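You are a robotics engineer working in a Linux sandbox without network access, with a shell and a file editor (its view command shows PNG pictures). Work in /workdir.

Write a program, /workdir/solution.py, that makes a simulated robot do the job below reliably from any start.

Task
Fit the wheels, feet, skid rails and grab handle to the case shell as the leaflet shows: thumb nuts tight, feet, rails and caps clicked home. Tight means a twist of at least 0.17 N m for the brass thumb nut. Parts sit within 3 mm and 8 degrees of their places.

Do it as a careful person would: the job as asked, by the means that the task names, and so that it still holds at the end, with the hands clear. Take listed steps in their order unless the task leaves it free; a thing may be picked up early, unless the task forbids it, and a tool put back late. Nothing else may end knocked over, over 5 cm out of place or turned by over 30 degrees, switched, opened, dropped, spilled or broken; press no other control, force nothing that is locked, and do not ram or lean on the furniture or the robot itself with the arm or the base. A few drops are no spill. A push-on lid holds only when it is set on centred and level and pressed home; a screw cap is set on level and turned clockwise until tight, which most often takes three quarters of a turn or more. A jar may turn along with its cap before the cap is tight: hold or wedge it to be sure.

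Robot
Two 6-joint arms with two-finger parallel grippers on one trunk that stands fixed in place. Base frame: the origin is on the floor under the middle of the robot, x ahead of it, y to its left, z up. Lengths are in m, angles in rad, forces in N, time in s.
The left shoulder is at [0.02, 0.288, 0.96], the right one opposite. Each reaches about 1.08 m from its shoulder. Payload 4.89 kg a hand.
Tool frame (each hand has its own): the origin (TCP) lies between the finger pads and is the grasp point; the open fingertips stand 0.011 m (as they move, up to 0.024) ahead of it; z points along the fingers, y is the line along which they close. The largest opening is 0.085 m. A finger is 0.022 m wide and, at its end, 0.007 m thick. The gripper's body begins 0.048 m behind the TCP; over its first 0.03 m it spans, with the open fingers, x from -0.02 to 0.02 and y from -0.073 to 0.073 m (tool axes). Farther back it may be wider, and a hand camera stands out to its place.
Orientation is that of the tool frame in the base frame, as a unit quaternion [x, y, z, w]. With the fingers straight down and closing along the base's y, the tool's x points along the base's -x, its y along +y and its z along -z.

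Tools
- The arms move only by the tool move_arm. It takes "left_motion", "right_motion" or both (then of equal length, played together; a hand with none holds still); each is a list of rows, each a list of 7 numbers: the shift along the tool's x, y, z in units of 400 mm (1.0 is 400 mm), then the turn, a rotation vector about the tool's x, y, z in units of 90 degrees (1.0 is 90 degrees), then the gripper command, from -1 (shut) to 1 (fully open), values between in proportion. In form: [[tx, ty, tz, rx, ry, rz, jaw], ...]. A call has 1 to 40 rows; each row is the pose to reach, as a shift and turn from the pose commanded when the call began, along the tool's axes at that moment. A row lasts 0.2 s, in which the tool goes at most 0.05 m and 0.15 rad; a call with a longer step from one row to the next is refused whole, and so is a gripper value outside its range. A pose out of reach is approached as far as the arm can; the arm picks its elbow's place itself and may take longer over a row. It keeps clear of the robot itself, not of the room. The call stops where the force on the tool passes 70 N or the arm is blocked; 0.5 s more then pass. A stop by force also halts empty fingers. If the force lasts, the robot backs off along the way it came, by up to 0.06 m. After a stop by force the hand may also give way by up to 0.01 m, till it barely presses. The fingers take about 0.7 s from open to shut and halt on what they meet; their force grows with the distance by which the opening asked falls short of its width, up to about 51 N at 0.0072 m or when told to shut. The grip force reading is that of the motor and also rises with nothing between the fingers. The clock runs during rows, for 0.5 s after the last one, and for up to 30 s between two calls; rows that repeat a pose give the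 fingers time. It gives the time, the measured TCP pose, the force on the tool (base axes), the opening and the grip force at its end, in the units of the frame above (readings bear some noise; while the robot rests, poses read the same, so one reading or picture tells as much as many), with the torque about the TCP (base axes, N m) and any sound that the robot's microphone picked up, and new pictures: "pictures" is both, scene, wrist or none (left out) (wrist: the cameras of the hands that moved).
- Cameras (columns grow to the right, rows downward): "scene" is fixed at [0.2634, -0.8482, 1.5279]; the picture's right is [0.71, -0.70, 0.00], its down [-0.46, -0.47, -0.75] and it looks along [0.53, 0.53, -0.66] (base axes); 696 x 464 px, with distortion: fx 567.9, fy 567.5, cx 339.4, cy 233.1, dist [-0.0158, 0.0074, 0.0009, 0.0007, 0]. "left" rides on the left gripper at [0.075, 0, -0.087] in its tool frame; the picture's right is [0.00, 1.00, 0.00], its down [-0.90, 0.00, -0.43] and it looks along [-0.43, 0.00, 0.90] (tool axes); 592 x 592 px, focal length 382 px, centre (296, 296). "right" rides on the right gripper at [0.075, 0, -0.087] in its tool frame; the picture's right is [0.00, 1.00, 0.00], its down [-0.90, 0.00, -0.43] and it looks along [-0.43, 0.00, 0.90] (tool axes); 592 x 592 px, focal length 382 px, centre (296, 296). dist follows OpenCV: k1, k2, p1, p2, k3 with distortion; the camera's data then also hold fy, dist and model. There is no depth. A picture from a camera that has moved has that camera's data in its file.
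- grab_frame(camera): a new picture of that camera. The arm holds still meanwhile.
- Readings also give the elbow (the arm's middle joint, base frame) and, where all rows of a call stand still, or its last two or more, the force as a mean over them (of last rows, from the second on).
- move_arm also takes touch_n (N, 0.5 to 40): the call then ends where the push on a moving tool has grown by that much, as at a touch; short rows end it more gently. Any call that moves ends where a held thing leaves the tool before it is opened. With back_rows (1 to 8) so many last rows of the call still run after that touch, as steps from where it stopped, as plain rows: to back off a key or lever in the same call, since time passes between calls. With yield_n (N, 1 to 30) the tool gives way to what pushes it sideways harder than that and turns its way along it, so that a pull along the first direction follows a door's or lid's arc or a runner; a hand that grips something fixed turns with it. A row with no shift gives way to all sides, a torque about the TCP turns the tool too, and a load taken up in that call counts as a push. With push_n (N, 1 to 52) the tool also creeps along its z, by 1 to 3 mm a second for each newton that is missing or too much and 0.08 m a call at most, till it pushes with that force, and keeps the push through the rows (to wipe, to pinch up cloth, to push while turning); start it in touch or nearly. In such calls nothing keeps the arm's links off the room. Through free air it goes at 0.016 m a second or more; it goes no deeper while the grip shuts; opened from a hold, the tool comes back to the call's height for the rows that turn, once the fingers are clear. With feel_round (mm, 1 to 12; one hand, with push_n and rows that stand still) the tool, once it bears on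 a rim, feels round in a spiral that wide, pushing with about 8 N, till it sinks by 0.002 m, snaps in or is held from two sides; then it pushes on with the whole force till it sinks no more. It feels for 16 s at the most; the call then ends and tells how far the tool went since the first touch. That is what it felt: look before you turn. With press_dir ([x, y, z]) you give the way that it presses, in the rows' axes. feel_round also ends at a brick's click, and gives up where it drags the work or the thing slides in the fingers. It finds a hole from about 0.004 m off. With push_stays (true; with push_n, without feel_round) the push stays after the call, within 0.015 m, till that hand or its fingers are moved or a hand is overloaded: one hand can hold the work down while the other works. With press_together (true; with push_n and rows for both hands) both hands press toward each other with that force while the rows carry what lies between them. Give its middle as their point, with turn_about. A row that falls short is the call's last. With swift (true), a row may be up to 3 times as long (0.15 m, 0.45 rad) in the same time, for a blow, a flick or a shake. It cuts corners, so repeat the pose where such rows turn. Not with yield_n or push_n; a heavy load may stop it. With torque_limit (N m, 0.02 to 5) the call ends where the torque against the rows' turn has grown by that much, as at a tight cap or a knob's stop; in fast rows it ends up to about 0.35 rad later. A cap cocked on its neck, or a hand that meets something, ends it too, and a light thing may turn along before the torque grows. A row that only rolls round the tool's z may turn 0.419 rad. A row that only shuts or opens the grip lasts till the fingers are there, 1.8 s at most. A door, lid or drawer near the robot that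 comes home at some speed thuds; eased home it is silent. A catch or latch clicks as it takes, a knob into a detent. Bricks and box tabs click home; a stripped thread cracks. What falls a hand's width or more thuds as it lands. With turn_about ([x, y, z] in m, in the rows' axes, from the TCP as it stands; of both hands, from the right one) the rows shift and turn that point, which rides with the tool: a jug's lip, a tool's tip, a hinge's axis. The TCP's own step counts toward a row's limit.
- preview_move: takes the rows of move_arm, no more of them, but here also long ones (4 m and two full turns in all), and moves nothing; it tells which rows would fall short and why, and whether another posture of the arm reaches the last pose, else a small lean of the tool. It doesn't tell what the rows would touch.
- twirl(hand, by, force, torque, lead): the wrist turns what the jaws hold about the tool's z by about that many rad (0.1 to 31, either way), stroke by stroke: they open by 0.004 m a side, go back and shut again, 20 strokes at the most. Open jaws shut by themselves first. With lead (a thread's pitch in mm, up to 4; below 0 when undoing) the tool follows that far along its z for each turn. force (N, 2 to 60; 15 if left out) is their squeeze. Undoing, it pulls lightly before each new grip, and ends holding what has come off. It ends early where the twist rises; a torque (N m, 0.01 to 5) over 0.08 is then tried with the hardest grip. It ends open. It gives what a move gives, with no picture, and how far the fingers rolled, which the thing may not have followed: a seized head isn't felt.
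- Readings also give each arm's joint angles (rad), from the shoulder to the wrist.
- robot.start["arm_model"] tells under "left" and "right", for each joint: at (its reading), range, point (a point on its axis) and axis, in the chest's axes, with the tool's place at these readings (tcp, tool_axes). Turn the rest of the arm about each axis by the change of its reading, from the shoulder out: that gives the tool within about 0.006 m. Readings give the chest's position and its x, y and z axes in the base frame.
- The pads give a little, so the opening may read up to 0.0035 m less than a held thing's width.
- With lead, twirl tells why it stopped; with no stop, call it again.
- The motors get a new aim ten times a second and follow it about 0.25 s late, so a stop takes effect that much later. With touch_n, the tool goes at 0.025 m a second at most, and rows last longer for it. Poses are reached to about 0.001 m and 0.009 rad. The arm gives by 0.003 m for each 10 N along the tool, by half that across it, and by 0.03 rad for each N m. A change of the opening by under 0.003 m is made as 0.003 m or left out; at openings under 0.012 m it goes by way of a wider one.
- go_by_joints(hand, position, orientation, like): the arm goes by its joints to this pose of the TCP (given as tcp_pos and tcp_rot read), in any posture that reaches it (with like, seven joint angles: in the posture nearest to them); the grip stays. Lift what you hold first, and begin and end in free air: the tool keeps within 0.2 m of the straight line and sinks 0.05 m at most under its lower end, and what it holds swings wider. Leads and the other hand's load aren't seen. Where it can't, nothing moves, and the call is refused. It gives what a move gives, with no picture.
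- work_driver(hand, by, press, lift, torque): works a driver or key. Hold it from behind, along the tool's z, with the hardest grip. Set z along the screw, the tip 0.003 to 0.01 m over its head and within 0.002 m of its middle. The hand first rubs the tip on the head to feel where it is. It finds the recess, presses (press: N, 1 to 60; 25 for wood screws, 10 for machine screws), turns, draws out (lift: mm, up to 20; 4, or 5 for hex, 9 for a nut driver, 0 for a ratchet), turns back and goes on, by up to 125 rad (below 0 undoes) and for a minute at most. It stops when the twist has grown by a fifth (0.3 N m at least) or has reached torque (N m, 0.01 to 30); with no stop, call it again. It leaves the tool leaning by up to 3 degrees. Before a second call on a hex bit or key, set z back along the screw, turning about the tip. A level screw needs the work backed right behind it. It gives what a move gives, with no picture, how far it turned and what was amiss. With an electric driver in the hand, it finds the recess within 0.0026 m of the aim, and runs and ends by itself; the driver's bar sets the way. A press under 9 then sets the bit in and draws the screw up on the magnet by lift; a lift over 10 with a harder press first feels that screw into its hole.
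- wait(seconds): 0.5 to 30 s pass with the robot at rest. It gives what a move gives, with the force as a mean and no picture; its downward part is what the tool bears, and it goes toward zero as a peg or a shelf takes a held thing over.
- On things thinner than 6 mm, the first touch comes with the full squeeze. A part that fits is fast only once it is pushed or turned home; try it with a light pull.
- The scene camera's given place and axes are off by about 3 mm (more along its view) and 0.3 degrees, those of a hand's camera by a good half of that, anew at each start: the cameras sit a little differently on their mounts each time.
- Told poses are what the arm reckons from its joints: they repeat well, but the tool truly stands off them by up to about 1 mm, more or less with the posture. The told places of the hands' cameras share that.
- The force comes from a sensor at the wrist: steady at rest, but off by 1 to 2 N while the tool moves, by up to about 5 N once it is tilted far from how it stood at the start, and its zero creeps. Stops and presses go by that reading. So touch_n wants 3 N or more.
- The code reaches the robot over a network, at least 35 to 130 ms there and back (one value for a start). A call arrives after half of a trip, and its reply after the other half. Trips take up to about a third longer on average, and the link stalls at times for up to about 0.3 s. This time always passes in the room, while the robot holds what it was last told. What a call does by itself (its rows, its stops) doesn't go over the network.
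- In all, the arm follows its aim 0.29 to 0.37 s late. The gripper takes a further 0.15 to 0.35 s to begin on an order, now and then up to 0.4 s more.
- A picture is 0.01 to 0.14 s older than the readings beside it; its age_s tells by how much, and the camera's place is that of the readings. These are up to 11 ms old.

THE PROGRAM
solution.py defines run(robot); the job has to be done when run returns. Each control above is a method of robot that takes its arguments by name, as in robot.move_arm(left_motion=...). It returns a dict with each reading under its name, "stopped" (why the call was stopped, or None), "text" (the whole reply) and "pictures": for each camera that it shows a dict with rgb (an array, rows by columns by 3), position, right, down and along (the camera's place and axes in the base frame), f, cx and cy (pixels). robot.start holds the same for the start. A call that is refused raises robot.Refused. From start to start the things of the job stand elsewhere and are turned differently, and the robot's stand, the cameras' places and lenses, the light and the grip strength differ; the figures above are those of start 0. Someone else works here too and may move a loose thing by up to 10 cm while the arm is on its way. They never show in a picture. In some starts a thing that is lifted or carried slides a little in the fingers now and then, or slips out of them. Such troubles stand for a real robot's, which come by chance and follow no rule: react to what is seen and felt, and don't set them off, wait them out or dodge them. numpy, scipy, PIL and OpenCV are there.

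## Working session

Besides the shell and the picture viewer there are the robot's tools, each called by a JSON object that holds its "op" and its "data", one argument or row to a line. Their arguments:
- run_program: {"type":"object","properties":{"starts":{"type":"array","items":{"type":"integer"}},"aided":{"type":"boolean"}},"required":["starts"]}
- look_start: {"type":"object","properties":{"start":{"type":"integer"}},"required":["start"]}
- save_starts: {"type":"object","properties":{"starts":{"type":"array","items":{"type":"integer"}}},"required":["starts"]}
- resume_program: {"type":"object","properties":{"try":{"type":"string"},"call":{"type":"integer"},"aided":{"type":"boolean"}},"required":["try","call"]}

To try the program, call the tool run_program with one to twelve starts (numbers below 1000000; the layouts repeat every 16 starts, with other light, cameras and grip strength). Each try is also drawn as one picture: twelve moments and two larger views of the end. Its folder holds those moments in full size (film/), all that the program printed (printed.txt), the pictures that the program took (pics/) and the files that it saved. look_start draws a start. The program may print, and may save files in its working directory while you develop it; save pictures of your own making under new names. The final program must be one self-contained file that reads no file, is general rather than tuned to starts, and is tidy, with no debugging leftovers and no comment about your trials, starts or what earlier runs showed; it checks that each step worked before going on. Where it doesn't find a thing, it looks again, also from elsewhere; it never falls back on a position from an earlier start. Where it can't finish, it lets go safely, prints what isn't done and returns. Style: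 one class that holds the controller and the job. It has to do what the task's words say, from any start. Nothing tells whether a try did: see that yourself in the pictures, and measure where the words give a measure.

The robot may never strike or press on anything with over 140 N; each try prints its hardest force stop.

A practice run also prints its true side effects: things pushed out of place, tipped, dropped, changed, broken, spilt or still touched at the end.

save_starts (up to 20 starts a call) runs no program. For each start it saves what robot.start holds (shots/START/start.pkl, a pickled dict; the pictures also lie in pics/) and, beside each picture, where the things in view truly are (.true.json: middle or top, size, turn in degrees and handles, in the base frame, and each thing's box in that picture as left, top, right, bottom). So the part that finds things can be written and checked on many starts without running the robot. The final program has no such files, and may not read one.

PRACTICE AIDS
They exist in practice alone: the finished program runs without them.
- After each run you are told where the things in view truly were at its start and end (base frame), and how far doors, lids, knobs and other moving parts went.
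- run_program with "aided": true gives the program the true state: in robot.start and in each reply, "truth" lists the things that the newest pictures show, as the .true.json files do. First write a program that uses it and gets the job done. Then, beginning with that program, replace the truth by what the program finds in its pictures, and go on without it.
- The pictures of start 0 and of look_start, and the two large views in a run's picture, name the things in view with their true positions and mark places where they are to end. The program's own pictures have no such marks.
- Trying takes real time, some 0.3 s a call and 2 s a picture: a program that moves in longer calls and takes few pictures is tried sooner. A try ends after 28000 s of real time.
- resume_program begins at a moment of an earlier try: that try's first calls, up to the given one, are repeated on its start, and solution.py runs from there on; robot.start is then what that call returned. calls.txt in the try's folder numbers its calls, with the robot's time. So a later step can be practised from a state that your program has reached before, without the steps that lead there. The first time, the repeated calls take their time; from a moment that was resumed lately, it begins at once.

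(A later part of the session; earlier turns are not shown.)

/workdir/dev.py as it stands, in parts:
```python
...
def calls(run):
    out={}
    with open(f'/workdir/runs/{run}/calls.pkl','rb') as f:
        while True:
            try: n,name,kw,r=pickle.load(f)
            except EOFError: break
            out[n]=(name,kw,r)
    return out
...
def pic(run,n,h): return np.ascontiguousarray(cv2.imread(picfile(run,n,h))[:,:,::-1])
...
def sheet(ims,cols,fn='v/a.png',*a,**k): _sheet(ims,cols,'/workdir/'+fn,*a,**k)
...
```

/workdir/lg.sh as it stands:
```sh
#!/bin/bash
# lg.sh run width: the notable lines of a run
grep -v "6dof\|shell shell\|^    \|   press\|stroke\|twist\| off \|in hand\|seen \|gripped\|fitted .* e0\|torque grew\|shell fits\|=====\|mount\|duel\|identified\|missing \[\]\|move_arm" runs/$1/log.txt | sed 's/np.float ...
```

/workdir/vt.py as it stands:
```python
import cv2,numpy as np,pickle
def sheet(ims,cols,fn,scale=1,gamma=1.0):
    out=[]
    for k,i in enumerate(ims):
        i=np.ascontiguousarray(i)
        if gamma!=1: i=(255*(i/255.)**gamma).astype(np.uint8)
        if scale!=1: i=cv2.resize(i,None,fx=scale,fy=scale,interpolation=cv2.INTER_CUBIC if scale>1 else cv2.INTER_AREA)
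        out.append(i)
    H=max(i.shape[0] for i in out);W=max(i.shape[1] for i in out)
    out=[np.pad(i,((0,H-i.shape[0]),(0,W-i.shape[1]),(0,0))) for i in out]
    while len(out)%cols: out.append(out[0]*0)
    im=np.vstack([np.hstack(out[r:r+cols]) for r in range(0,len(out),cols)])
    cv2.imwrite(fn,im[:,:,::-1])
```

{"op": "run_program", "data": {
  "starts": [64,65,66,67,68,69,70,71]
}}

```text
start 64: the program ran to its end; ended at 1396 s after 500 calls; force stops 0; side effects: none; picture: runs/029_start64/film.png
truly, at the start (base frame, m): teal case shell middle [0.907, -0.183, 0.785], turned -93.0 degrees; black wheel housing middle [0.708, 0.015, 0.759], turned -161.0 degrees; orange case wheel middle [0.957, -0.427, 0.78], turned 172.0 degrees; grey axle keeper middle [0.959, 0.15, 0.759], turned -99.0 degrees; black wheel housing middle [0.716, 0.251, 0.759], turned 113.0 degrees; orange case wheel middle [0.945, -0.516, 0.78], turned 172.0 degrees; grey axle keeper middle [0.945, 0.062, 0.759], turned -99.0 degrees; black grab handle middle [0.667, -0.395, 0.757], turned -97.0 degrees; black case foot middle [0.75, -0.462, 0.754], turned -80.0 degrees; grey skid rail middle [0.99, 0.239, 0.748], turned 81.0 degrees; red handle cap middle [0.679, -0.255, 0.747], turned 143.0 degrees; black case foot middle [0.909, -0.697, 0.754], turned -151.0 degrees; grey skid rail middle [0.773, 0.353, 0.748], turned -128.0 degrees; red handle cap middle [0.815, -0.414, 0.747], turned 22.0 degrees; brass thumb nut middle [0.681, -0.161, 0.746], turned -82.0 degrees; brass thumb nut middle [0.861, -0.569, 0.746], turned -159.0 degrees
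truly, at the end (base frame, m): teal case shell middle [0.751, -0.147, 0.785], turned -105.0 degrees; black wheel housing middle [0.743, -0.284, 0.799], turned 76.0 degrees; orange case wheel middle [0.811, -0.023, 0.814], turned 165.0 degrees; grey axle keeper middle [0.812, -0.023, 0.821], turned -104.0 degrees; black wheel housing middle [0.812, -0.023, 0.799], turned 75.0 degrees; orange case wheel middle [0.743, -0.284, 0.814], turned 165.0 degrees; grey axle keeper middle [0.743, -0.284, 0.821], turned -105.0 degrees; black grab handle middle [0.686, -0.129, 0.797], turned 75.0 degrees; black case foot middle [0.643, -0.258, 0.813], turned 90.0 degrees; grey skid rail middle [0.76, -0.223, 0.788], turned 75.0 degrees; red handle cap middle [0.699, -0.077, 0.794], turned -141.0 degrees; black case foot middle [0.712, 0.003, 0.813], turned 106.0 degrees; grey skid rail middle [0.796, -0.084, 0.788], turned -104.0 degrees; red handle cap middle [0.671, -0.181, 0.794], turned 112.0 degrees; brass thumb nut middle [0.863, -0.037, 0.83], turned 37.0 degrees; brass thumb nut middle [0.762, -0.01, 0.83], turned -148.0 degrees
All parts are fitted.

start 65: the program ran to its end; ended at 1510 s after 531 calls; force stops 0; side effects: none; picture: runs/029_start65/film.png
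truly, at the start (base frame, m): teal case shell middle [0.827, -0.063, 0.785], turned 86.0 degrees; black wheel housing middle [0.799, 0.168, 0.759], turned 93.0 degrees; orange case wheel middle [0.968, -0.313, 0.78], turned 166.0 degrees; grey axle keeper middle [0.954, 0.268, 0.759], turned -90.0 degrees; black wheel housing middle [0.771, 0.267, 0.759], turned -98.0 degrees; orange case wheel middle [0.946, -0.401, 0.78], turned 166.0 degrees; grey axle keeper middle [0.954, 0.178, 0.759], turned -90.0 degrees; black grab handle middle [0.725, -0.356, 0.757], turned -82.0 degrees; black case foot middle [0.827, -0.287, 0.754], turned -162.0 degrees; grey skid rail middle [1.019, 0.386, 0.748], turned 72.0 degrees; red handle cap middle [0.961, -0.514, 0.747], turned -10.0 degrees; black case foot middle [0.844, -0.361, 0.754], turned 142.0 degrees; grey skid rail middle [0.844, 0.442, 0.748], turned 97.0 degrees; red handle cap middle [0.826, -0.42, 0.747], turned -164.0 degrees; brass thumb nut middle [1.096, -0.429, 0.746], turned 162.0 degrees; brass thumb nut middle [0.869, -0.445, 0.746], turned -91.0 degrees
truly, at the end (base frame, m): teal case shell middle [0.777, -0.065, 0.785], turned 92.0 degrees; black wheel housing middle [0.755, -0.201, 0.799], turned -87.0 degrees; orange case wheel middle [0.743, 0.068, 0.814], turned -177.0 degrees; grey axle keeper middle [0.743, 0.069, 0.821], turned -87.0 degrees; black wheel housing middle [0.743, 0.069, 0.799], turned -87.0 degrees; orange case wheel middle [0.756, -0.202, 0.814], turned -177.0 degrees; grey axle keeper middle [0.755, -0.202, 0.821], turned -88.0 degrees; black grab handle middle [0.845, -0.062, 0.797], turned 93.0 degrees; black case foot middle [0.847, 0.073, 0.813], turned 92.0 degrees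; grey skid rail middle [0.752, -0.138, 0.788], turned 93.0 degrees; black case foot middle [0.859, -0.197, 0.813], turned -72.0 degrees; grey skid rail middle [0.746, 0.006, 0.788], turned 93.0 degrees; red handle cap middle [0.847, -0.116, 0.794], turned -55.0 degrees; brass thumb nut middle [0.795, 0.071, 0.83], turned 86.0 degrees; brass thumb nut middle [0.691, 0.066, 0.83], turned -63.0 degrees; brass thumb nut middle [0.703, -0.204, 0.83], turned 117.0 degrees
All parts are fitted.

start 66: the program ran to its end; ended at 1707 s after 577 calls; force stops 0; side effects: none; picture: runs/029_start66/film.png
truly, at the start (base frame, m): teal case shell middle [0.816, 0.004, 0.785], turned -9.0 degrees; black wheel housing middle [0.726, 0.239, 0.759], turned -105.0 degrees; orange case wheel middle [1.052, -0.233, 0.78], turned -179.0 degrees; grey axle keeper middle [0.911, 0.303, 0.759], turned -84.0 degrees; black wheel housing middle [0.907, 0.404, 0.759], turned 91.0 degrees; orange case wheel middle [1.054, -0.323, 0.78], turned -179.0 degrees; grey axle keeper middle [0.921, 0.213, 0.759], turned -84.0 degrees; black grab handle middle [0.725, -0.344, 0.757], turned 89.0 degrees; black case foot middle [0.828, -0.371, 0.754], turned 21.0 degrees; grey skid rail middle [0.681, 0.339, 0.748], turned 72.0 degrees; red handle cap middle [0.675, -0.162, 0.747], turned -101.0 degrees; black case foot middle [0.844, -0.225, 0.754], turned -137.0 degrees; grey skid rail middle [0.714, 0.469, 0.748], turned 64.0 degrees; red handle cap middle [0.918, -0.223, 0.747], turned -8.0 degrees; brass thumb nut middle [0.909, -0.495, 0.746], turned -101.0 degrees; brass thumb nut middle [0.953, -0.36, 0.746], turned 79.0 degrees
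truly, at the end (base frame, m): teal case shell middle [0.741, 0.064, 0.785], turned -76.0 degrees; black wheel housing middle [0.801, -0.06, 0.799], turned -76.0 degrees; orange case wheel middle [0.736, 0.202, 0.814], turned -166.0 degrees; grey axle keeper middle [0.736, 0.202, 0.821], turned -77.0 degrees; black wheel housing middle [0.736, 0.202, 0.799], turned -77.0 degrees; orange case wheel middle [0.801, -0.061, 0.814], turned -166.0 degrees; grey axle keeper middle [0.8, -0.061, 0.821], turned -76.0 degrees; black grab handle middle [0.675, 0.049, 0.797], turned -76.0 degrees; black case foot middle [0.699, -0.085, 0.813], turned 114.0 degrees; grey skid rail middle [0.751, 0.141, 0.788], turned 104.0 degrees; red handle cap middle [0.688, -0.004, 0.794], turned -132.0 degrees; black case foot middle [0.636, 0.178, 0.813], turned 134.0 degrees; grey skid rail middle [0.785, 0.001, 0.788], turned 104.0 degrees; red handle cap middle [0.662, 0.101, 0.794], turned 96.0 degrees; brass thumb nut middle [0.851, -0.048, 0.83], turned -96.0 degrees; brass thumb nut middle [0.686, 0.19, 0.83], turned 84.0 degrees
Setback: the thumb nut is not in the fingers
Setback: the thumb nut is not at its seat
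All parts are fitted.

start 67: the program ran to its end; ended at 1382 s after 479 calls; force stops 0; side effects: none; picture: runs/029_start67/film.png
truly, at the start (base frame, m): teal case shell middle [0.807, -0.113, 0.785], turned -87.0 degrees; black wheel housing middle [0.723, 0.142, 0.759], turned -86.0 degrees; orange case wheel middle [0.878, -0.349, 0.78], turned 178.0 degrees; grey axle keeper middle [0.894, 0.218, 0.759], turned -90.0 degrees; black wheel housing middle [0.713, 0.222, 0.759], turned -102.0 degrees; orange case wheel middle [0.875, -0.439, 0.78], turned 178.0 degrees; grey axle keeper middle [0.893, 0.128, 0.759], turned -90.0 degrees; black grab handle middle [0.753, -0.44, 0.757], turned 135.0 degrees; black case foot middle [0.976, -0.199, 0.754], turned -106.0 degrees; grey skid rail middle [0.95, 0.337, 0.748], turned -116.0 degrees; red handle cap middle [0.654, -0.314, 0.747], turned 74.0 degrees; black case foot middle [1.03, -0.54, 0.754], turned -53.0 degrees; grey skid rail middle [0.734, 0.349, 0.748], turned 33.0 degrees; red handle cap middle [0.754, -0.324, 0.747], turned -115.0 degrees; brass thumb nut middle [0.783, -0.565, 0.746], turned -18.0 degrees; brass thumb nut middle [0.719, -0.545, 0.746], turned -30.0 degrees
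truly, at the end (base frame, m): teal case shell middle [0.728, -0.116, 0.785], turned -98.0 degrees; black wheel housing middle [0.738, -0.253, 0.799], turned -98.0 degrees; orange case wheel middle [0.738, -0.253, 0.814], turned 173.0 degrees; grey axle keeper middle [0.774, 0.015, 0.821], turned -98.0 degrees; black wheel housing middle [0.775, 0.015, 0.799], turned -98.0 degrees; orange case wheel middle [0.774, 0.015, 0.814], turned 172.0 degrees; grey axle keeper middle [0.738, -0.253, 0.821], turned -98.0 degrees; black grab handle middle [0.661, -0.106, 0.797], turned -97.0 degrees; black case foot middle [0.671, 0.028, 0.813], turned 97.0 degrees; grey skid rail middle [0.746, -0.191, 0.788], turned -98.0 degrees; red handle cap middle [0.668, -0.053, 0.794], turned 111.0 degrees; black case foot middle [0.634, -0.239, 0.813], turned 84.0 degrees; grey skid rail middle [0.765, -0.048, 0.788], turned 82.0 degrees; red handle cap middle [0.653, -0.16, 0.794], turned -92.0 degrees; brass thumb nut middle [0.826, 0.007, 0.83], turned -43.0 degrees; brass thumb nut middle [0.789, -0.26, 0.83], turned -15.0 degrees
All parts are fitted.

start 68: the program ran to its end; ended at 1405 s after 509 calls; force stops 0; side effects: none; picture: runs/029_start68/film.png
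truly, at the start (base frame, m): teal case shell middle [0.85, -0.046, 0.785], turned -84.0 degrees; black wheel housing middle [0.674, -0.049, 0.759], turned 0.0 degrees; orange case wheel middle [0.943, -0.309, 0.78], turned -174.0 degrees; grey axle keeper middle [0.91, 0.285, 0.759], turned -90.0 degrees; black wheel housing middle [1.002, 0.37, 0.759], turned 86.0 degrees; orange case wheel middle [0.952, -0.398, 0.78], turned -174.0 degrees; grey axle keeper middle [0.91, 0.195, 0.759], turned -90.0 degrees; black grab handle middle [0.743, -0.544, 0.757], turned 58.0 degrees; black case foot middle [0.834, -0.479, 0.754], turned -115.0 degrees; grey skid rail middle [0.739, 0.312, 0.748], turned -69.0 degrees; red handle cap middle [1.002, -0.233, 0.747], turned -98.0 degrees; black case foot middle [1.04, -0.416, 0.754], turned 85.0 degrees; grey skid rail middle [0.776, 0.421, 0.748], turned -98.0 degrees; red handle cap middle [0.691, -0.353, 0.747], turned -83.0 degrees; brass thumb nut middle [0.703, -0.149, 0.746], turned -174.0 degrees; brass thumb nut middle [0.75, -0.406, 0.746], turned 106.0 degrees
truly, at the end (base frame, m): teal case shell middle [0.719, -0.067, 0.785], turned -89.0 degrees; black wheel housing middle [0.746, 0.068, 0.799], turned 90.0 degrees; orange case wheel middle [0.749, -0.201, 0.814], turned -180.0 degrees; grey axle keeper middle [0.746, 0.068, 0.821], turned -90.0 degrees; black wheel housing middle [0.749, -0.202, 0.799], turned 90.0 degrees; orange case wheel middle [0.745, 0.068, 0.814], turned -180.0 degrees; grey axle keeper middle [0.749, -0.201, 0.821], turned -90.0 degrees; black grab handle middle [0.652, -0.067, 0.797], turned 91.0 degrees; black case foot middle [0.642, 0.067, 0.813], turned 105.0 degrees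; grey skid rail middle [0.747, 0.005, 0.788], turned -89.0 degrees; red handle cap middle [0.652, -0.121, 0.794], turned -36.0 degrees; black case foot middle [0.645, -0.202, 0.813], turned 118.0 degrees; grey skid rail middle [0.748, -0.139, 0.788], turned -90.0 degrees; red handle cap middle [0.651, -0.013, 0.794], turned 7.0 degrees; brass thumb nut middle [0.694, 0.068, 0.83], turned -13.0 degrees; brass thumb nut middle [0.801, -0.201, 0.83], turned 97.0 degrees
All parts are fitted.

start 69: the program ran to its end; ended at 2249 s after 706 calls; force stops 0; side effects: none; picture: runs/029_start69/film.png
truly, at the start (base frame, m): teal case shell middle [0.825, -0.05, 0.785], turned -90.0 degrees; black wheel housing middle [0.715, 0.219, 0.759], turned -133.0 degrees; orange case wheel middle [0.929, -0.302, 0.78], turned 163.0 degrees; grey axle keeper middle [0.926, 0.277, 0.759], turned -97.0 degrees; black wheel housing middle [0.711, 0.463, 0.759], turned -23.0 degrees; orange case wheel middle [0.902, -0.388, 0.78], turned 163.0 degrees; grey axle keeper middle [0.916, 0.188, 0.759], turned -97.0 degrees; black grab handle middle [0.85, -0.509, 0.757], turned -41.0 degrees; black case foot middle [0.694, -0.366, 0.754], turned 12.0 degrees; grey skid rail middle [0.759, 0.331, 0.748], turned -86.0 degrees; red handle cap middle [0.662, -0.258, 0.747], turned 106.0 degrees; black case foot middle [0.788, -0.357, 0.754], turned 77.0 degrees; grey skid rail middle [0.961, 0.395, 0.748], turned -65.0 degrees; red handle cap middle [0.735, -0.421, 0.747], turned -148.0 degrees; brass thumb nut middle [0.686, -0.094, 0.746], turned -44.0 degrees; brass thumb nut middle [1.034, -0.294, 0.746], turned 128.0 degrees
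truly, at the end (base frame, m): teal case shell middle [0.731, -0.049, 0.785], turned -92.0 degrees; black wheel housing middle [0.762, 0.085, 0.799], turned -92.0 degrees; orange case wheel middle [0.762, 0.084, 0.814], turned 178.0 degrees; grey axle keeper middle [0.754, -0.185, 0.821], turned -92.0 degrees; black wheel housing middle [0.754, -0.185, 0.799], turned 89.0 degrees; orange case wheel middle [0.754, -0.185, 0.814], turned 179.0 degrees; grey axle keeper middle [0.762, 0.084, 0.821], turned -92.0 degrees; grey skid rail middle [0.761, 0.022, 0.788], turned -91.0 degrees; black case foot middle [0.658, 0.088, 0.813], turned -113.0 degrees; grey skid rail middle [0.757, -0.122, 0.788], turned -92.0 degrees; brass thumb nut middle [0.807, -0.186, 0.83], turned -67.0 degrees; brass thumb nut middle [0.71, 0.086, 0.83], turned -166.0 degrees; brass thumb nut middle [0.814, 0.084, 0.83], turned -29.0 degrees; brass thumb nut middle [0.703, -0.184, 0.83], turned 172.0 degrees
Setback: a part slipped from the left hand
Setback: a part slipped from the right hand
Setback: a part slipped from the right hand
Setback: a part slipped from the right hand
All parts are fitted.

start 70: the program ran to its end; ended at 1646 s after 573 calls; force stops 0; side effects: none; picture: runs/029_start70/film.png
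truly, at the start (base frame, m): teal case shell middle [0.839, -0.051, 0.785], turned -84.0 degrees; black wheel housing middle [0.676, 0.11, 0.759], turned -6.0 degrees; orange case wheel middle [0.928, -0.3, 0.78], turned -179.0 degrees; grey axle keeper middle [0.915, 0.282, 0.759], turned -90.0 degrees; black wheel housing middle [0.844, 0.462, 0.759], turned 55.0 degrees; orange case wheel middle [0.93, -0.39, 0.78], turned -179.0 degrees; grey axle keeper middle [0.916, 0.192, 0.759], turned -90.0 degrees; black grab handle middle [0.686, -0.423, 0.757], turned 76.0 degrees; black case foot middle [0.83, -0.438, 0.754], turned -7.0 degrees; grey skid rail middle [0.698, 0.303, 0.748], turned -80.0 degrees; red handle cap middle [0.781, -0.547, 0.747], turned 23.0 degrees; black case foot middle [1.005, -0.304, 0.754], turned 84.0 degrees; grey skid rail middle [0.729, 0.244, 0.748], turned -101.0 degrees; red handle cap middle [0.802, -0.312, 0.747], turned -50.0 degrees; brass thumb nut middle [0.661, -0.222, 0.746], turned 176.0 degrees; brass thumb nut middle [0.746, -0.32, 0.746], turned 40.0 degrees
truly, at the end (base frame, m): teal case shell middle [0.744, -0.09, 0.785], turned -86.0 degrees; black wheel housing middle [0.78, -0.223, 0.799], turned -86.0 degrees; orange case wheel middle [0.779, -0.222, 0.814], turned -176.0 degrees; grey axle keeper middle [0.763, 0.047, 0.821], turned -86.0 degrees; black wheel housing middle [0.763, 0.047, 0.799], turned 93.0 degrees; orange case wheel middle [0.762, 0.047, 0.814], turned -177.0 degrees; grey axle keeper middle [0.78, -0.222, 0.821], turned -87.0 degrees; black grab handle middle [0.676, -0.093, 0.797], turned 94.0 degrees; black case foot middle [0.659, 0.04, 0.813], turned -90.0 degrees; grey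 skid rail middle [0.776, -0.16, 0.788], turned 94.0 degrees; red handle cap middle [0.672, -0.04, 0.794], turned 130.0 degrees; black case foot middle [0.677, -0.229, 0.813], turned 124.0 degrees; grey skid rail middle [0.767, -0.016, 0.788], turned -86.0 degrees; red handle cap middle [0.679, -0.148, 0.794], turned 43.0 degrees; brass thumb nut middle [0.711, 0.044, 0.83], turned 116.0 degrees; brass thumb nut middle [0.832, -0.219, 0.83], turned 18.0 degrees
Setback: the thumb nut has moved
All parts are fitted.

start 71: the program ran to its end; ended at 1557 s after 529 calls; force stops 0; side effects: none; picture: runs/029_start71/film.png
truly, at the start (base frame, m): teal case shell middle [0.797, -0.094, 0.785], turned 173.0 degrees; black wheel housing middle [0.701, 0.138, 0.759], turned 63.0 degrees; orange case wheel middle [0.933, -0.395, 0.78], turned -157.0 degrees; grey axle keeper middle [0.996, 0.219, 0.759], turned -106.0 degrees; black wheel housing middle [0.797, 0.254, 0.759], turned 122.0 degrees; orange case wheel middle [0.969, -0.478, 0.78], turned -157.0 degrees; grey axle keeper middle [0.971, 0.133, 0.759], turned -106.0 degrees; black grab handle middle [0.648, -0.332, 0.757], turned 103.0 degrees; black case foot middle [0.827, -0.453, 0.754], turned -3.0 degrees; grey skid rail middle [0.88, 0.438, 0.748], turned -142.0 degrees; red handle cap middle [0.984, -0.284, 0.747], turned 76.0 degrees; black case foot middle [0.866, -0.278, 0.754], turned 116.0 degrees; grey skid rail middle [0.68, 0.34, 0.748], turned -6.0 degrees; red handle cap middle [0.732, -0.478, 0.747], turned 82.0 degrees; brass thumb nut middle [1.024, -0.097, 0.746], turned 42.0 degrees; brass thumb nut middle [0.679, -0.493, 0.746], turned -139.0 degrees
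truly, at the end (base frame, m): teal case shell middle [0.723, 0.006, 0.785], turned 96.0 degrees; black wheel housing middle [0.682, 0.138, 0.799], turned -85.0 degrees; orange case wheel middle [0.709, -0.131, 0.814], turned -174.0 degrees; grey axle keeper middle [0.708, -0.131, 0.821], turned -85.0 degrees; black wheel housing middle [0.709, -0.131, 0.799], turned 96.0 degrees; orange case wheel middle [0.681, 0.138, 0.814], turned 5.0 degrees; grey axle keeper middle [0.682, 0.138, 0.821], turned -84.0 degrees; black grab handle middle [0.79, 0.014, 0.797], turned -84.0 degrees; black case foot middle [0.785, 0.148, 0.813], turned -58.0 degrees; grey skid rail middle [0.688, 0.075, 0.788], turned -84.0 degrees; red handle cap middle [0.796, -0.041, 0.794], turned 155.0 degrees; black case foot middle [0.811, -0.12, 0.813], turned -70.0 degrees; grey skid rail middle [0.702, -0.068, 0.788], turned -85.0 degrees; red handle cap middle [0.785, 0.067, 0.794], turned -166.0 degrees; brass thumb nut middle [0.656, -0.136, 0.83], turned 174.0 degrees; brass thumb nut middle [0.733, 0.143, 0.83], turned -104.0 degrees
Setback: the foot has moved
All parts are fitted.
```

```bash
cd /workdir && ls runs/029_start69 | head -30 && ./lg.sh 029_start69 150 | tail -60
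```

```text
calls.pkl
calls.txt
film
film.png
fits.pkl
log.txt
pics
printed.txt
solution.py
state_108.z
state_12.z
state_121.z
state_171.z
state_223.z
state_25.z
state_266.z
state_320.z
state_345.z
state_369.z
state_40.z
state_456.z
state_497.z
state_532.z
state_571.z
state_593.z
state_625.z
state_640.z
state_663.z
state_702.z
state_80.z
[465 1565s] set down foot [0.67 0.18 0.76] [ 1.    0.   -0.06] -1.482 0.587
[472 1593s] identify foot [0.7  0.21 0.75] => 0.86/0.87 [-0.26  0.96 -0.06] | 0.63/0.43[0.3 0.9 0.2] 0.63/0.43[-0.3 -0.9  0.2]
[472 1593s] plan foot left 3.219 lean 43.262
[476 1618s] near foot e0.66 c0.81 [ 0.4   0.61 -0.  ] [ 0.   -0.   -0.15] 
[477 1621s] down to grasp None -0.862
[487 1650s] down foot row 7 TOUCH [ 0.15 -0.78  2.45]
[497 1666s] pressed foot True 0.011
[497 1666s] shift foot right 0.019 from [ 1.    0.   -0.06] to [ 1.    0.   -0.06] tilt 3.262
[500 1681s] near foot e0.58 c0.81 [-0.19  0.13  0.  ] [ 0.   -0.   -0.02] 
[501 1684s] down to grasp None -0.416
[505 1695s] set down foot [ 0.75 -0.3   0.76] [ 1.    0.   -0.06] -1.5 0.19
[510 1710s] identify foot [ 0.78 -0.32  0.75] => 0.73/0.75 [-0.71 -0.71 -0.06] | 0.61/0.41[-0.7  0.7  0.2] 0.61/0.41[-0.7  0.7  0.2]
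[510 1710s] plan foot right 3.226 lean 43.262
[512 1731s] near foot e0.61 c0.82 [-0.44  0.07  0.  ] [0.   0.   0.11] 
[513 1733s] down to grasp None -0.079
Setback: a part slipped from the right hand
[528 1792s] missing [('foot', 1)]
[532 1814s] identify foot [ 0.72 -0.26  0.75] => 0.65/0.67 [ 1.   -0.   -0.06] | 0.56/0.37[1.  0.  0.2] 0.56/0.37[-1.  -0.   0.2]
[532 1814s] shift foot right 0.069 from [ 1.   -0.   -0.06] to [ 1.    0.   -0.06] tilt 6.738
[535 1842s] near foot e0.73 c0.72 [ 0.36 -0.19  0.  ] [-0.   -0.    0.02] 
[536 1844s] down to grasp None 0.456
[540 1854s] set down foot [ 0.8  -0.34  0.76] [ 1.    0.   -0.06] -1.5 0.342
[545 1869s] identify foot [ 0.78 -0.32  0.75] => 0.75/0.77 [ 0.96 -0.26 -0.06] | 0.64/0.45[-0.9 -0.3  0.3] 0.64/0.45[0.9 0.3 0.3]
[545 1869s] plan foot right 3.387 lean 33.262
[548 1896s] near foot e0.60 c0.70 [ 0.02 -0.36 -0.  ] [ 0.    0.   -0.07] 
[549 1899s] down to grasp None 0.148
[559 1931s] down foot row 6 TOUCH [-0.33 -0.02  1.4 ]
[571 1958s] pressed foot True -0.089
[571 1958s] plan rail left 0.261 lean 0.0
[574 1972s] near rail e0.75 c0.97 [-0.39  0.41  0.  ] [-0.   -0.    0.09] 
[575 1975s] down to grasp None -0.116
[582 1991s] down rail row 5 TOUCH [ 0.54 -0.01  2.23]
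[593 2007s] pressed rail True 0.411
[593 2007s] plan rail left 0.381 lean 5.0
[596 2020s] near rail e0.70 c0.91 [-0.27  0.41  0.  ] [ 0.   -0.   -0.14] 
[597 2022s] down to grasp None 0.072
[604 2039s] down rail row 4 TOUCH [-0.21  0.11  7.88]
[609 2046s] down rail row 4 TOUCH [ 0.22 -0.13  7.74]
[614 2053s] down rail row 5 TOUCH [-1.11  0.32  2.74]
[625 2073s] pressed rail True 0.211
[625 2073s] plan handle right 0.016 lean 0.0
[628 2091s] near handle e0.53 c0.97 [ 0.02 -0.14 -0.  ] [-0.   -0.   -0.04] 
[629 2094s] down to grasp None 0.228
[637 2115s] down handle row 7 TOUCH [ 0.05 -0.22  1.33]
[640 2120s] plan cap right 0.412 lean 0.0
[643 2132s] near cap e0.72 c0.99 [0.1 0.2 0. ] [-0. -0. -0.] 
[644 2134s] down to grasp None 0.247
[652 2153s] down cap row 5 TOUCH [-0.08 -0.17  3.17]
[663 2169s] pressed cap True 0.811
[663 2169s] plan cap right 0.421 lean 0.0
[665 2178s] near cap e0.69 c0.99 [0.43 0.21 0.  ] [-0.    0.   -0.01] 
[666 2180s] down to grasp None 0.247
[673 2196s] down cap row 4 TOUCH [ 0.   -0.62  9.39]
[678 2203s] down cap row 4 TOUCH [ 0.79  0.05 10.93]
[683 2210s] down cap row 4 TOUCH [-0.37 -0.03 10.26]
[688 2216s] down cap row 4 TOUCH [ 0.62  0.17 10.72]
[693 2224s] down cap row 5 TOUCH [-0.21 -0.6   4.01]
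[702 2238s] pressed cap True 1.211
All parts are fitted.
cpu 230.684873661
```

View /workdir/runs/029_start69/film.png

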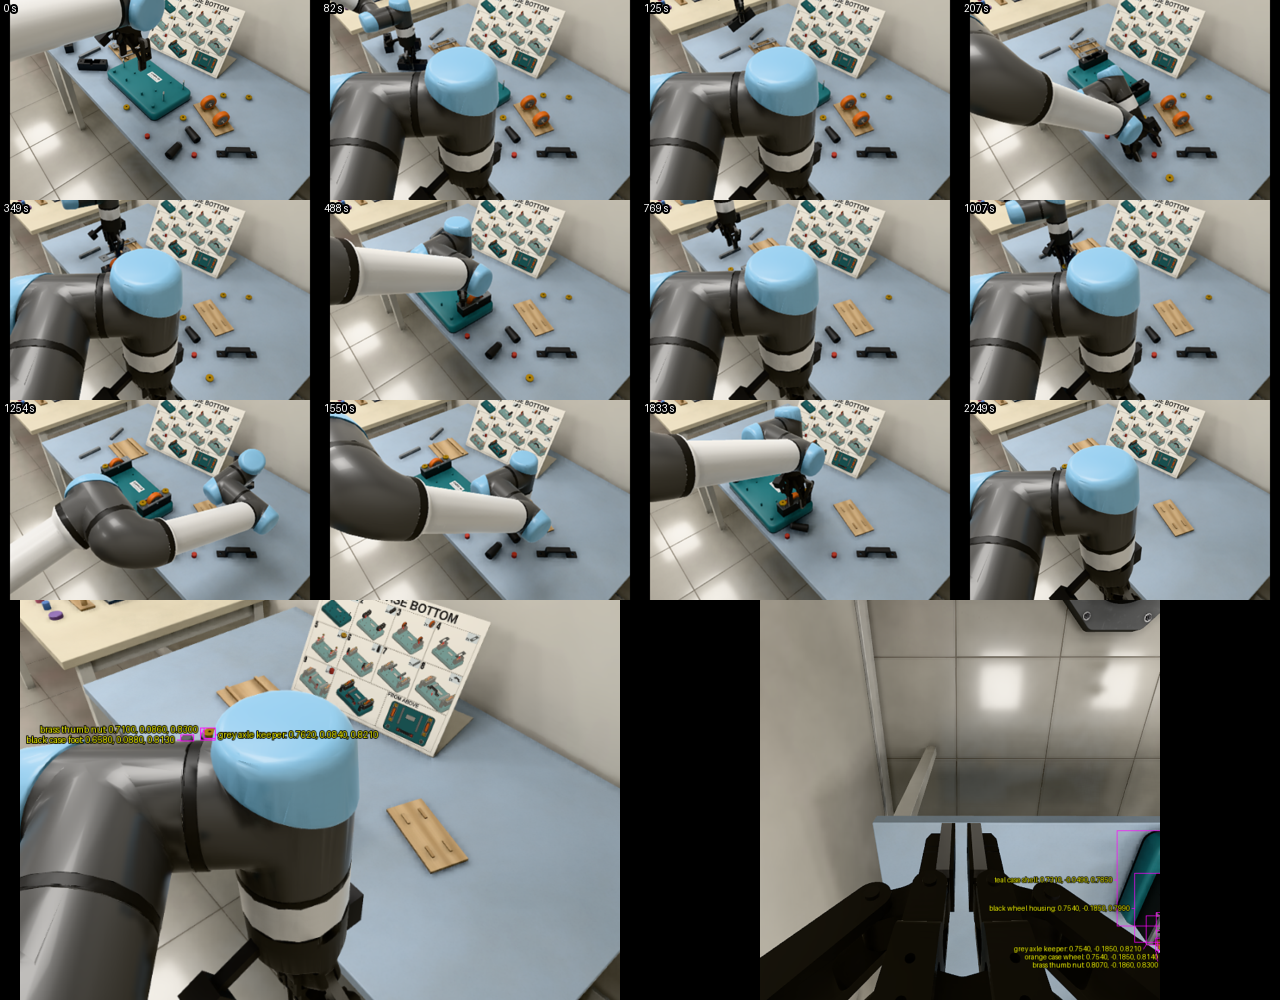

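```bash
cd /workdir && cat dev.py | head -80; ls runs/029_start69/pics | tail -5; tail -12 runs/029_start69/printed.txt
```

```text
import os; os.environ['OPENBLAS_NUM_THREADS']='1'
import glob,pickle,time,json,sys
sys.path.insert(0,'/workdir')
from vt import sheet
_src=''.join(open(f).read() for f in sorted(glob.glob('/workdir/src/*.py')))
open('/tmp/all.py','w').write(_src)
exec(compile(_src,'/tmp/all.py','exec'))
np.set_printoptions(precision=3,suppress=True,linewidth=160)
PAL=np.array([(255,0,255),(120,160,255),(0,0,0),(128,128,128),(255,255,255),(0,150,150),(255,0,0),(255,128,0),(255,255,0),(160,110,60)],np.uint8)
def overlay(view,items,scale=2,crop=True,gamma=0.7,others=(),pad=25):
    W=[project(view,apply(p,b.points[visible_edges(view,b,p,others)])) for b,p in items]
    W=np.vstack(W+[np.zeros((0,2))])
    lo,hi=np.array([0,0]),np.array([592,592])
    if crop and len(W): lo=np.maximum(W.min(0)-pad,0).astype(int);hi=np.minimum(W.max(0)+pad,592).astype(int)
    im=(255*(view.rgb[lo[1]:hi[1],lo[0]:hi[0]]/255.)**gamma).astype(np.uint8)
    im=cv2.resize(im,None,fx=scale,fy=scale,interpolation=cv2.INTER_CUBIC)
    for w in W:
        p=((w-lo+.5)*scale-.5).round().astype(int)
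        if 0<=p[0]<im.shape[1] and 0<=p[1]<im.shape[0]: im[p[1]:p[1]+(scale>1.5)+1,p[0]:p[0]+(scale>1.5)+1]=(0,255,0)
    return im
def rawview(c,opening=0.085,gain=None):
    cam=camera_pose(c); a=math.asin(0.43)
    mount=frame(CAMERA,np.array([[0,1,0],[-math.cos(a),0,-math.sin(a)],[-math.sin(a),0,math.cos(a)]]).T)
    v=Record(pose=cam,f=c['f'],centre=np.array([c['cx']-.5,c['cy']-.5]),rgb=c['rgb'],image=GAMMA[c['rgb']],tool=cam@inverse(mount),gripper=gripper_body(round(opening/MM)))
    v.labels=colour_labels(v.rgb,np.ones(3) if gain is None else gain); v.labels[grown(silhouette(v,v.gripper,v.tool),4)>0]=0
    return v
exec(open('/workdir/devwrap.py').read())
@lru_cache(None)
def calls(run):
    out={}
    with open(f'/workdir/runs/{run}/calls.pkl','rb') as f:
        while True:
            try: n,name,kw,r=pickle.load(f)
            except EOFError: break
            out[n]=(name,kw,r)
    return out
@lru_cache(None)
def _picmap(run):
    c=calls(run); m={}
    for h in HANDS:
        ns=[n for n in sorted(c) if c[n][0]!='start' and h in c[n][2]['pictures']]
        fs=sorted(glob.glob(f'/workdir/runs/{run}/pics/*_{h}.png'),key=lambda f:int(os.path.basename(f).split('_')[0]))
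        m.update({(n,h):f for n,f in zip(ns[::-1],fs[::-1])})
    return m
def picfile(run,n,h): return _picmap(run)[n,h]
def pic(run,n,h): return np.ascontiguousarray(cv2.imread(picfile(run,n,h))[:,:,::-1])
class Replay:
    class Refused(Exception): pass
    class End(BaseException): pass
    def __init__(s,run,first=0):
        s.run=run; s.c=calls(run); s.n=first; s.start=s.c[first][2] if first in s.c else s.c[0][2]; s.t=0
    def __getattr__(s,name):
        def call(**kw):
            s.n+=1
            if s.n not in s.c: raise s.End()
            nm,_,r=s.c[s.n]; assert nm==name,(s.n,nm,name); r=dict(r); s.t=r.get('time',0)
            r['pictures']={h:dict(p,rgb=pic(s.run,s.n,h)) for h,p in r['pictures'].items()}
            return r
        return call
def load(run,n=0):
    J=CaseFitter(Replay(run,n))
    if n: J.__dict__.update(_U(io.BytesIO(zlib.decompress(open(f'/workdir/runs/{run}/state_{n}.z','rb').read()))).load()); J.note(J.robot.start)
    return J
def viewof(J,run,n):
    r=calls(run)[n][2]; h=list(r['pictures'])[0]; keep=J.robot
    J.robot=Replay(run,n-1); J.move=lambda *a,**k: J.note(J.robot.move_arm()); v=J.look(h); del J.move; J.robot=keep
    return v
def fits(run):
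    out=[]
    with open(f'/workdir/runs/{run}/fits.pkl','rb') as f:
        while True:
            try: out.append(pickle.load(f))
            except EOFError: return out
def hmap(J):
    im=np.clip((J.heights()-TABLE)*1800+40*J.table,0,255).astype(np.uint8); return np.dstack([im]*3)[::-1,::-1]
os.chdir('/tmp')
_sheet=sheet
def sheet(ims,cols,fn='v/a.png',*a,**k): _sheet(ims,cols,'/workdir/'+fn,*a,**k)
def fitsheet(run,lo=0,hi=10**9,cols=4,scale=1.0,tags=None,crop=0):
    by={}
748_right.png
753_right.json
753_right.png
759_right.json
759_right.png
Setback: a part slipped from the left hand
Setback: a part slipped from the right hand
Setback: a part slipped from the right hand
Setback: a part slipped from the right hand
All parts are fitted.
```

```bash
cd /workdir && grep -n "Setback" runs/029_start66/log.txt; awk '/Setback: the thumb nut is not in the fingers/{print NR}' runs/029_start66/log.txt | head -1 | while read n; do sed -n "$((n-32)),$((n+45))p" runs/029_start66/log.txt | cut -c1-190; done
```

```text
163:Setback: the thumb nut is not in the fingers
191:Setback: the thumb nut is not at its seat
[140 445s] stroke 2.778 4.754 None [1.0, 0.3, 0.6] [-0.07, 0.13, 0.03] 23.9
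[143 453s] stroke 3.333 4.754 None [-1.0, -0.9, 1.1] [-0.1, 0.24, 0.02] 24.7
[146 462s] stroke 3.889 4.754 None [1.1, 1.0, 1.4] [-0.11, 0.12, -0.02] 24.4
[149 470s] stroke 4.444 4.754 None [-2.0, -1.5, 1.0] [0.04, 0.06, 0.04] 24.7
[152 484s] stroke 5.0 4.754 None [0.8, 0.4, 0.6] [-0.05, 0.12, 0.01] 24.7
[155 496s] stroke 5.556 4.754 None [0.9, 0.1, 0.9] [0.0, 0.15, 0.03] 23.9
  [158] move_arm: stopped in row 30 (right hand): the torque grew by the amount asked; the commanded pose is now the measured one
[158 508s] stroke 6.05 4.754 stopped in row 30 (right hand): the torque grew by the amoun [1.6, 1.2, 1.4] [-0.34, 0.05, -0.11] 24.7
[162 515s]    twist 0.22 0.01
[163 516s]    twist 0.17 0.01
[164 517s]    twist 0.12 0.01
[165 518s]    twist 0.03 0.01
[166 519s]    twist 0.17 0.01
[167 520s]    twist 0.18 0.01
[168 521s]    twist 0.27 0.01
[169 522s]    twist 0.29 0.01
[172 527s] shell shell e0.80 c0.97 [0.54 0.63 0.  ] [-0.    0.   -0.27] 
[172 527s] fitted thumb nut e0.89 c0.96 [-0.85  0.15 -0.  ] [0.21 0.29 0.03] 
[172 527s] ===== thumb nut
[172 527s] plan thumb nut right 0.0 lean 0.0
[174 540s] seen thumb nut e0.76 c0.96 [0.1  0.63 0.  ] [ 0.   -0.    0.07] 
[175 542s] near thumb nut e0.87 c1.00 [ 0.15 -0.29 -0.  ] [ 0.    0.   -0.01] 
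[176 544s] down to grasp None -0.457
[177 546s] gripped thumb nut e0.94 c0.99 [-0.3  -0.7   0.08] [-0.04  0.18  0.  ] open 24.4
[178 552s] in hand thumb nut e0.92 c0.98 [-0.21  0.55  0.35] [-0.05 -0.21 -0.01] open 24.4
[178 552s] shell shell e0.85 c0.99 [-0.24 -1.39 -0.  ] [-0.    0.   -0.09] 
[180 556s] in hand thumb nut e0.93 c0.99 [0.11 0.17 0.1 ] [ 0.18  0.07 -0.  ] open 24.4
[180 556s] shell shell e0.90 c0.96 [-0.13  0.28  0.  ] [-0.    0.   -0.04] 
[182 558s] off [0.16 0.57 9.43]
[183 560s] down thumb nut stopped in row 4 TOUCH [-0.94 -0.03  6.63]
[185 565s] stroke 0.557 5.631 None [0.8, 0.0, 0.6] [0.02, 0.09, 0.01] 24.4
[188 574s] stroke 1.114 5.631 None [-5.1, 0.1, 3.6] [0.01, 0.25, 0.05] 12.0
Setback: the thumb nut is not in the fingers
[201 625s] shell fits [(np.float64(0.88), array([2.3, 3.5])), (np.float64(0.88), array([2.3, 3.5])), (np.float64(0.28), array([ 33.8, 137.5])), (np.float64(0.23), array([  87.2, -112.2]))]
[201 625s] missing []
    shell        0.88 up  1.00 [743.9  66.6 785.5] -77.0
    housing      0.88 up  1.00 [740.6 204.9 799.3] -77.0
    housing      0.92 up  1.00 [801.5 -59.2 799.3] -77.0
    wheel        0.85 up -0.00 [801.5 -59.2 813.5] 13.0
    wheel        0.85 up  0.00 [740.6 204.9 813.5] -167.0
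    keeper       0.86 up -1.00 [740.6 204.9 821. ] -77.0
    keeper       0.87 up  1.00 [801.5 -59.2 821. ] 103.0
    thumb nut    0.90 up  1.00 [852.3 -47.5 829.6] 13.0
    thumb nut    0.91 up  1.00 [750.7 -70.9 829.6] -167.0
    wheel rack   0.00 up  1.00 [1050. -279.  746.] 90.0
    keeper rack  0.00 up  1.00 [916.9 257.5 748.5] 95.9
    rail         0.90 up  1.00 [713.7 469.3 747.9] 64.3
    cap          0.89 up  1.00 [ 674.3 -162.7  747.5] -0.3
    thumb nut    0.90 up  1.00 [ 952.8 -360.9  746. ] -0.6
    thumb nut    0.89 up  1.00 [ 655.8 -206.9  746. ] 1.6
    handle       0.82 up  1.00 [ 724.2 -344.4  756.8] 89.5
    cap          0.93 up  1.00 [ 917.8 -223.7  747.5] -0.3
    foot         0.86 up -0.06 [ 827.5 -371.9  754.1] 20.5
    foot         0.97 up -0.06 [ 843.1 -225.5  754.1] -136.6
    rail         0.86 up  1.00 [680.7 339.2 747.8] 72.4
[201 625s] ===== survey
[203 638s] shell shell e0.93 c0.99 [ 0.22  0.37 -0.  ] [-0.   0.   0.1] 
[203 638s] fitted thumb nut e0.41 c0.14 [-1.12  1.28 16.96] [-2.87 -0.94  0.02] 
[204 642s] fitted thumb nut e0.27 c0.17 [-0.02 -0.11  0.35] [ 0.71 -0.59  0.01] 
[205 646s] fitted thumb nut e0.26 c0.16 [-0.29  0.05 -0.22] [ 0.85  0.58 -0.04] 
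Setback: the thumb nut is not at its seat
[219 701s] shell fits [(np.float64(0.88), array([ 0.3, -0.6])), (np.float64(0.88), array([ 0.3, -0.6])), (np.float64(0.22), array([ -34.1, -131. ])), (np.float64(0.26), array([-25.5, 139.6])
[219 701s] missing [('thumb nut', 1)]
[224 727s] identify thumb nut [ 0.74 -0.07  0.83] => 0.84/0.80 [-0.71 -0.71 -0.  ] | 0.55/0.39[-0.7  0.5 -0.5] 0.61/0.36[-0.8 -0.3  0.5]
[224 727s] identified thumb nut e0.84 c0.80 [0. 0. 0.] [0. 0. 0.] 
    shell        0.88 up  1.00 [744.4  66.5 785.5] -77.2
    housing      0.88 up  1.00 [741.6 204.8 799.3] -77.2
    housing      0.92 up  1.00 [801.7 -59.4 799.3] -77.2
    wheel        0.85 up  0.00 [801.7 -59.4 813.5] 12.8
    wheel        0.85 up -0.00 [741.6 204.8 813.5] -167.2
    keeper       0.86 up -1.00 [741.6 204.8 821. ] -77.2
    keeper       0.87 up  1.00 [801.7 -59.4 821. ] 102.8
    thumb nut    0.90 up  1.00 [852.5 -47.9 829.6] 12.8
    wheel rack   0.00 up  1.00 [1051. -279.  746.] 90.0
    keeper rack  0.00 up  1.00 [916.9 257.3 748.5] 96.6
    rail         0.90 up  1.00 [714.  469.6 747.9] 64.3
    cap          0.89 up  1.00 [ 674.5 -162.8  747.5] -0.5
    thumb nut    0.90 up  1.00 [ 952.6 -360.9  746. ] -0.7
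```

```bash
cd /workdir && cat > q.py <<'EOF'
from dev import *
ims=[]
for s in range(64,72):
    R=f'029_start{s}'; c=calls(R)
    n=max(m for m in c if c[m][0]!='start' and c[m][2]['pictures']); h=list(c[n][2]['pictures'])[0]
    im=(255*(pic(R,n,h)/255.)**0.7).astype(np.uint8); im=cv2.resize(im,(400,400),interpolation=cv2.INTER_AREA); cv2.putText(im,str(s),(4,20),0,0.7,(255,0,0),2); ims.append(im)
sheet(ims,4)
EOF
python q.py; for s in 64 65 66 67 68 69 70 71; do echo "== $s: pressed $(grep -c 'pressed .* True' runs/029_start$s/log.txt) false $(grep -c 'pressed .* False' runs/029_start$s/log.txt) tight: $(grep -B1 -A0 'shell shell' runs/029_start$s/log.txt | grep twist | awk '{printf "%s/%s ",$4,$5}') downs $(grep -c '] down [a-z ]* \(stopped\|None\)' runs/029_start$s/log.txt)"; grep "heard" runs/029_start$s/log.txt | sed 's/.*heard/heard/' | sort | uniq -c; done
```

```text
== 64: pressed 6 false 0 tight: 0.34/0.03 0.28/0.01 0.29/0.01 0.28/0.0  downs 37
      6 heard: snap
== 65: pressed 6 false 0 tight: 0.27/0.0 0.32/0.02 0.29/0.0 0.33/0.02  downs 38
      6 heard: snap
== 66: pressed 6 false 0 tight: 0.29/0.01 0.29/0.01 0.28/0.0 0.34/0.03  downs 39
      6 heard: snap
== 67: pressed 6 false 0 tight: 0.36/0.0 0.29/-0.01 0.3/-0.01 0.26/-0.01  downs 37
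      6 heard: snap
== 68: pressed 6 false 0 tight: 0.29/0.01 0.34/0.02 0.29/0.0 0.29/0.01  downs 38
      6 heard: snap
== 69: pressed 6 false 0 tight: 0.32/-0.01 0.27/0.0 0.31/0.0 0.29/0.01  downs 52
      6 heard: snap
      1 heard: thud | stopped in row 10 (right hand): the held thing left the tool; the commanded pose is now the measured one
      1 heard: thud | stopped in row 11 (left hand): the held thing left the tool; the commanded pose is now the measured one
      1 heard: thud | stopped in row 8 (right hand): the held thing left the tool; the commanded pose is now the measured one
      1 heard: thud, thud | stopped in row 9 (right hand): the held thing left the tool; the commanded pose is now the measured one
== 70: pressed 6 false 0 tight: 0.29/0.01 0.33/0.02 0.34/0.02 0.31/0.01  downs 44
      6 heard: snap
== 71: pressed 6 false 0 tight: 0.29/0.0 0.32/0.02 0.28/0.01 0.37/0.01  downs 37
      6 heard: snap
```

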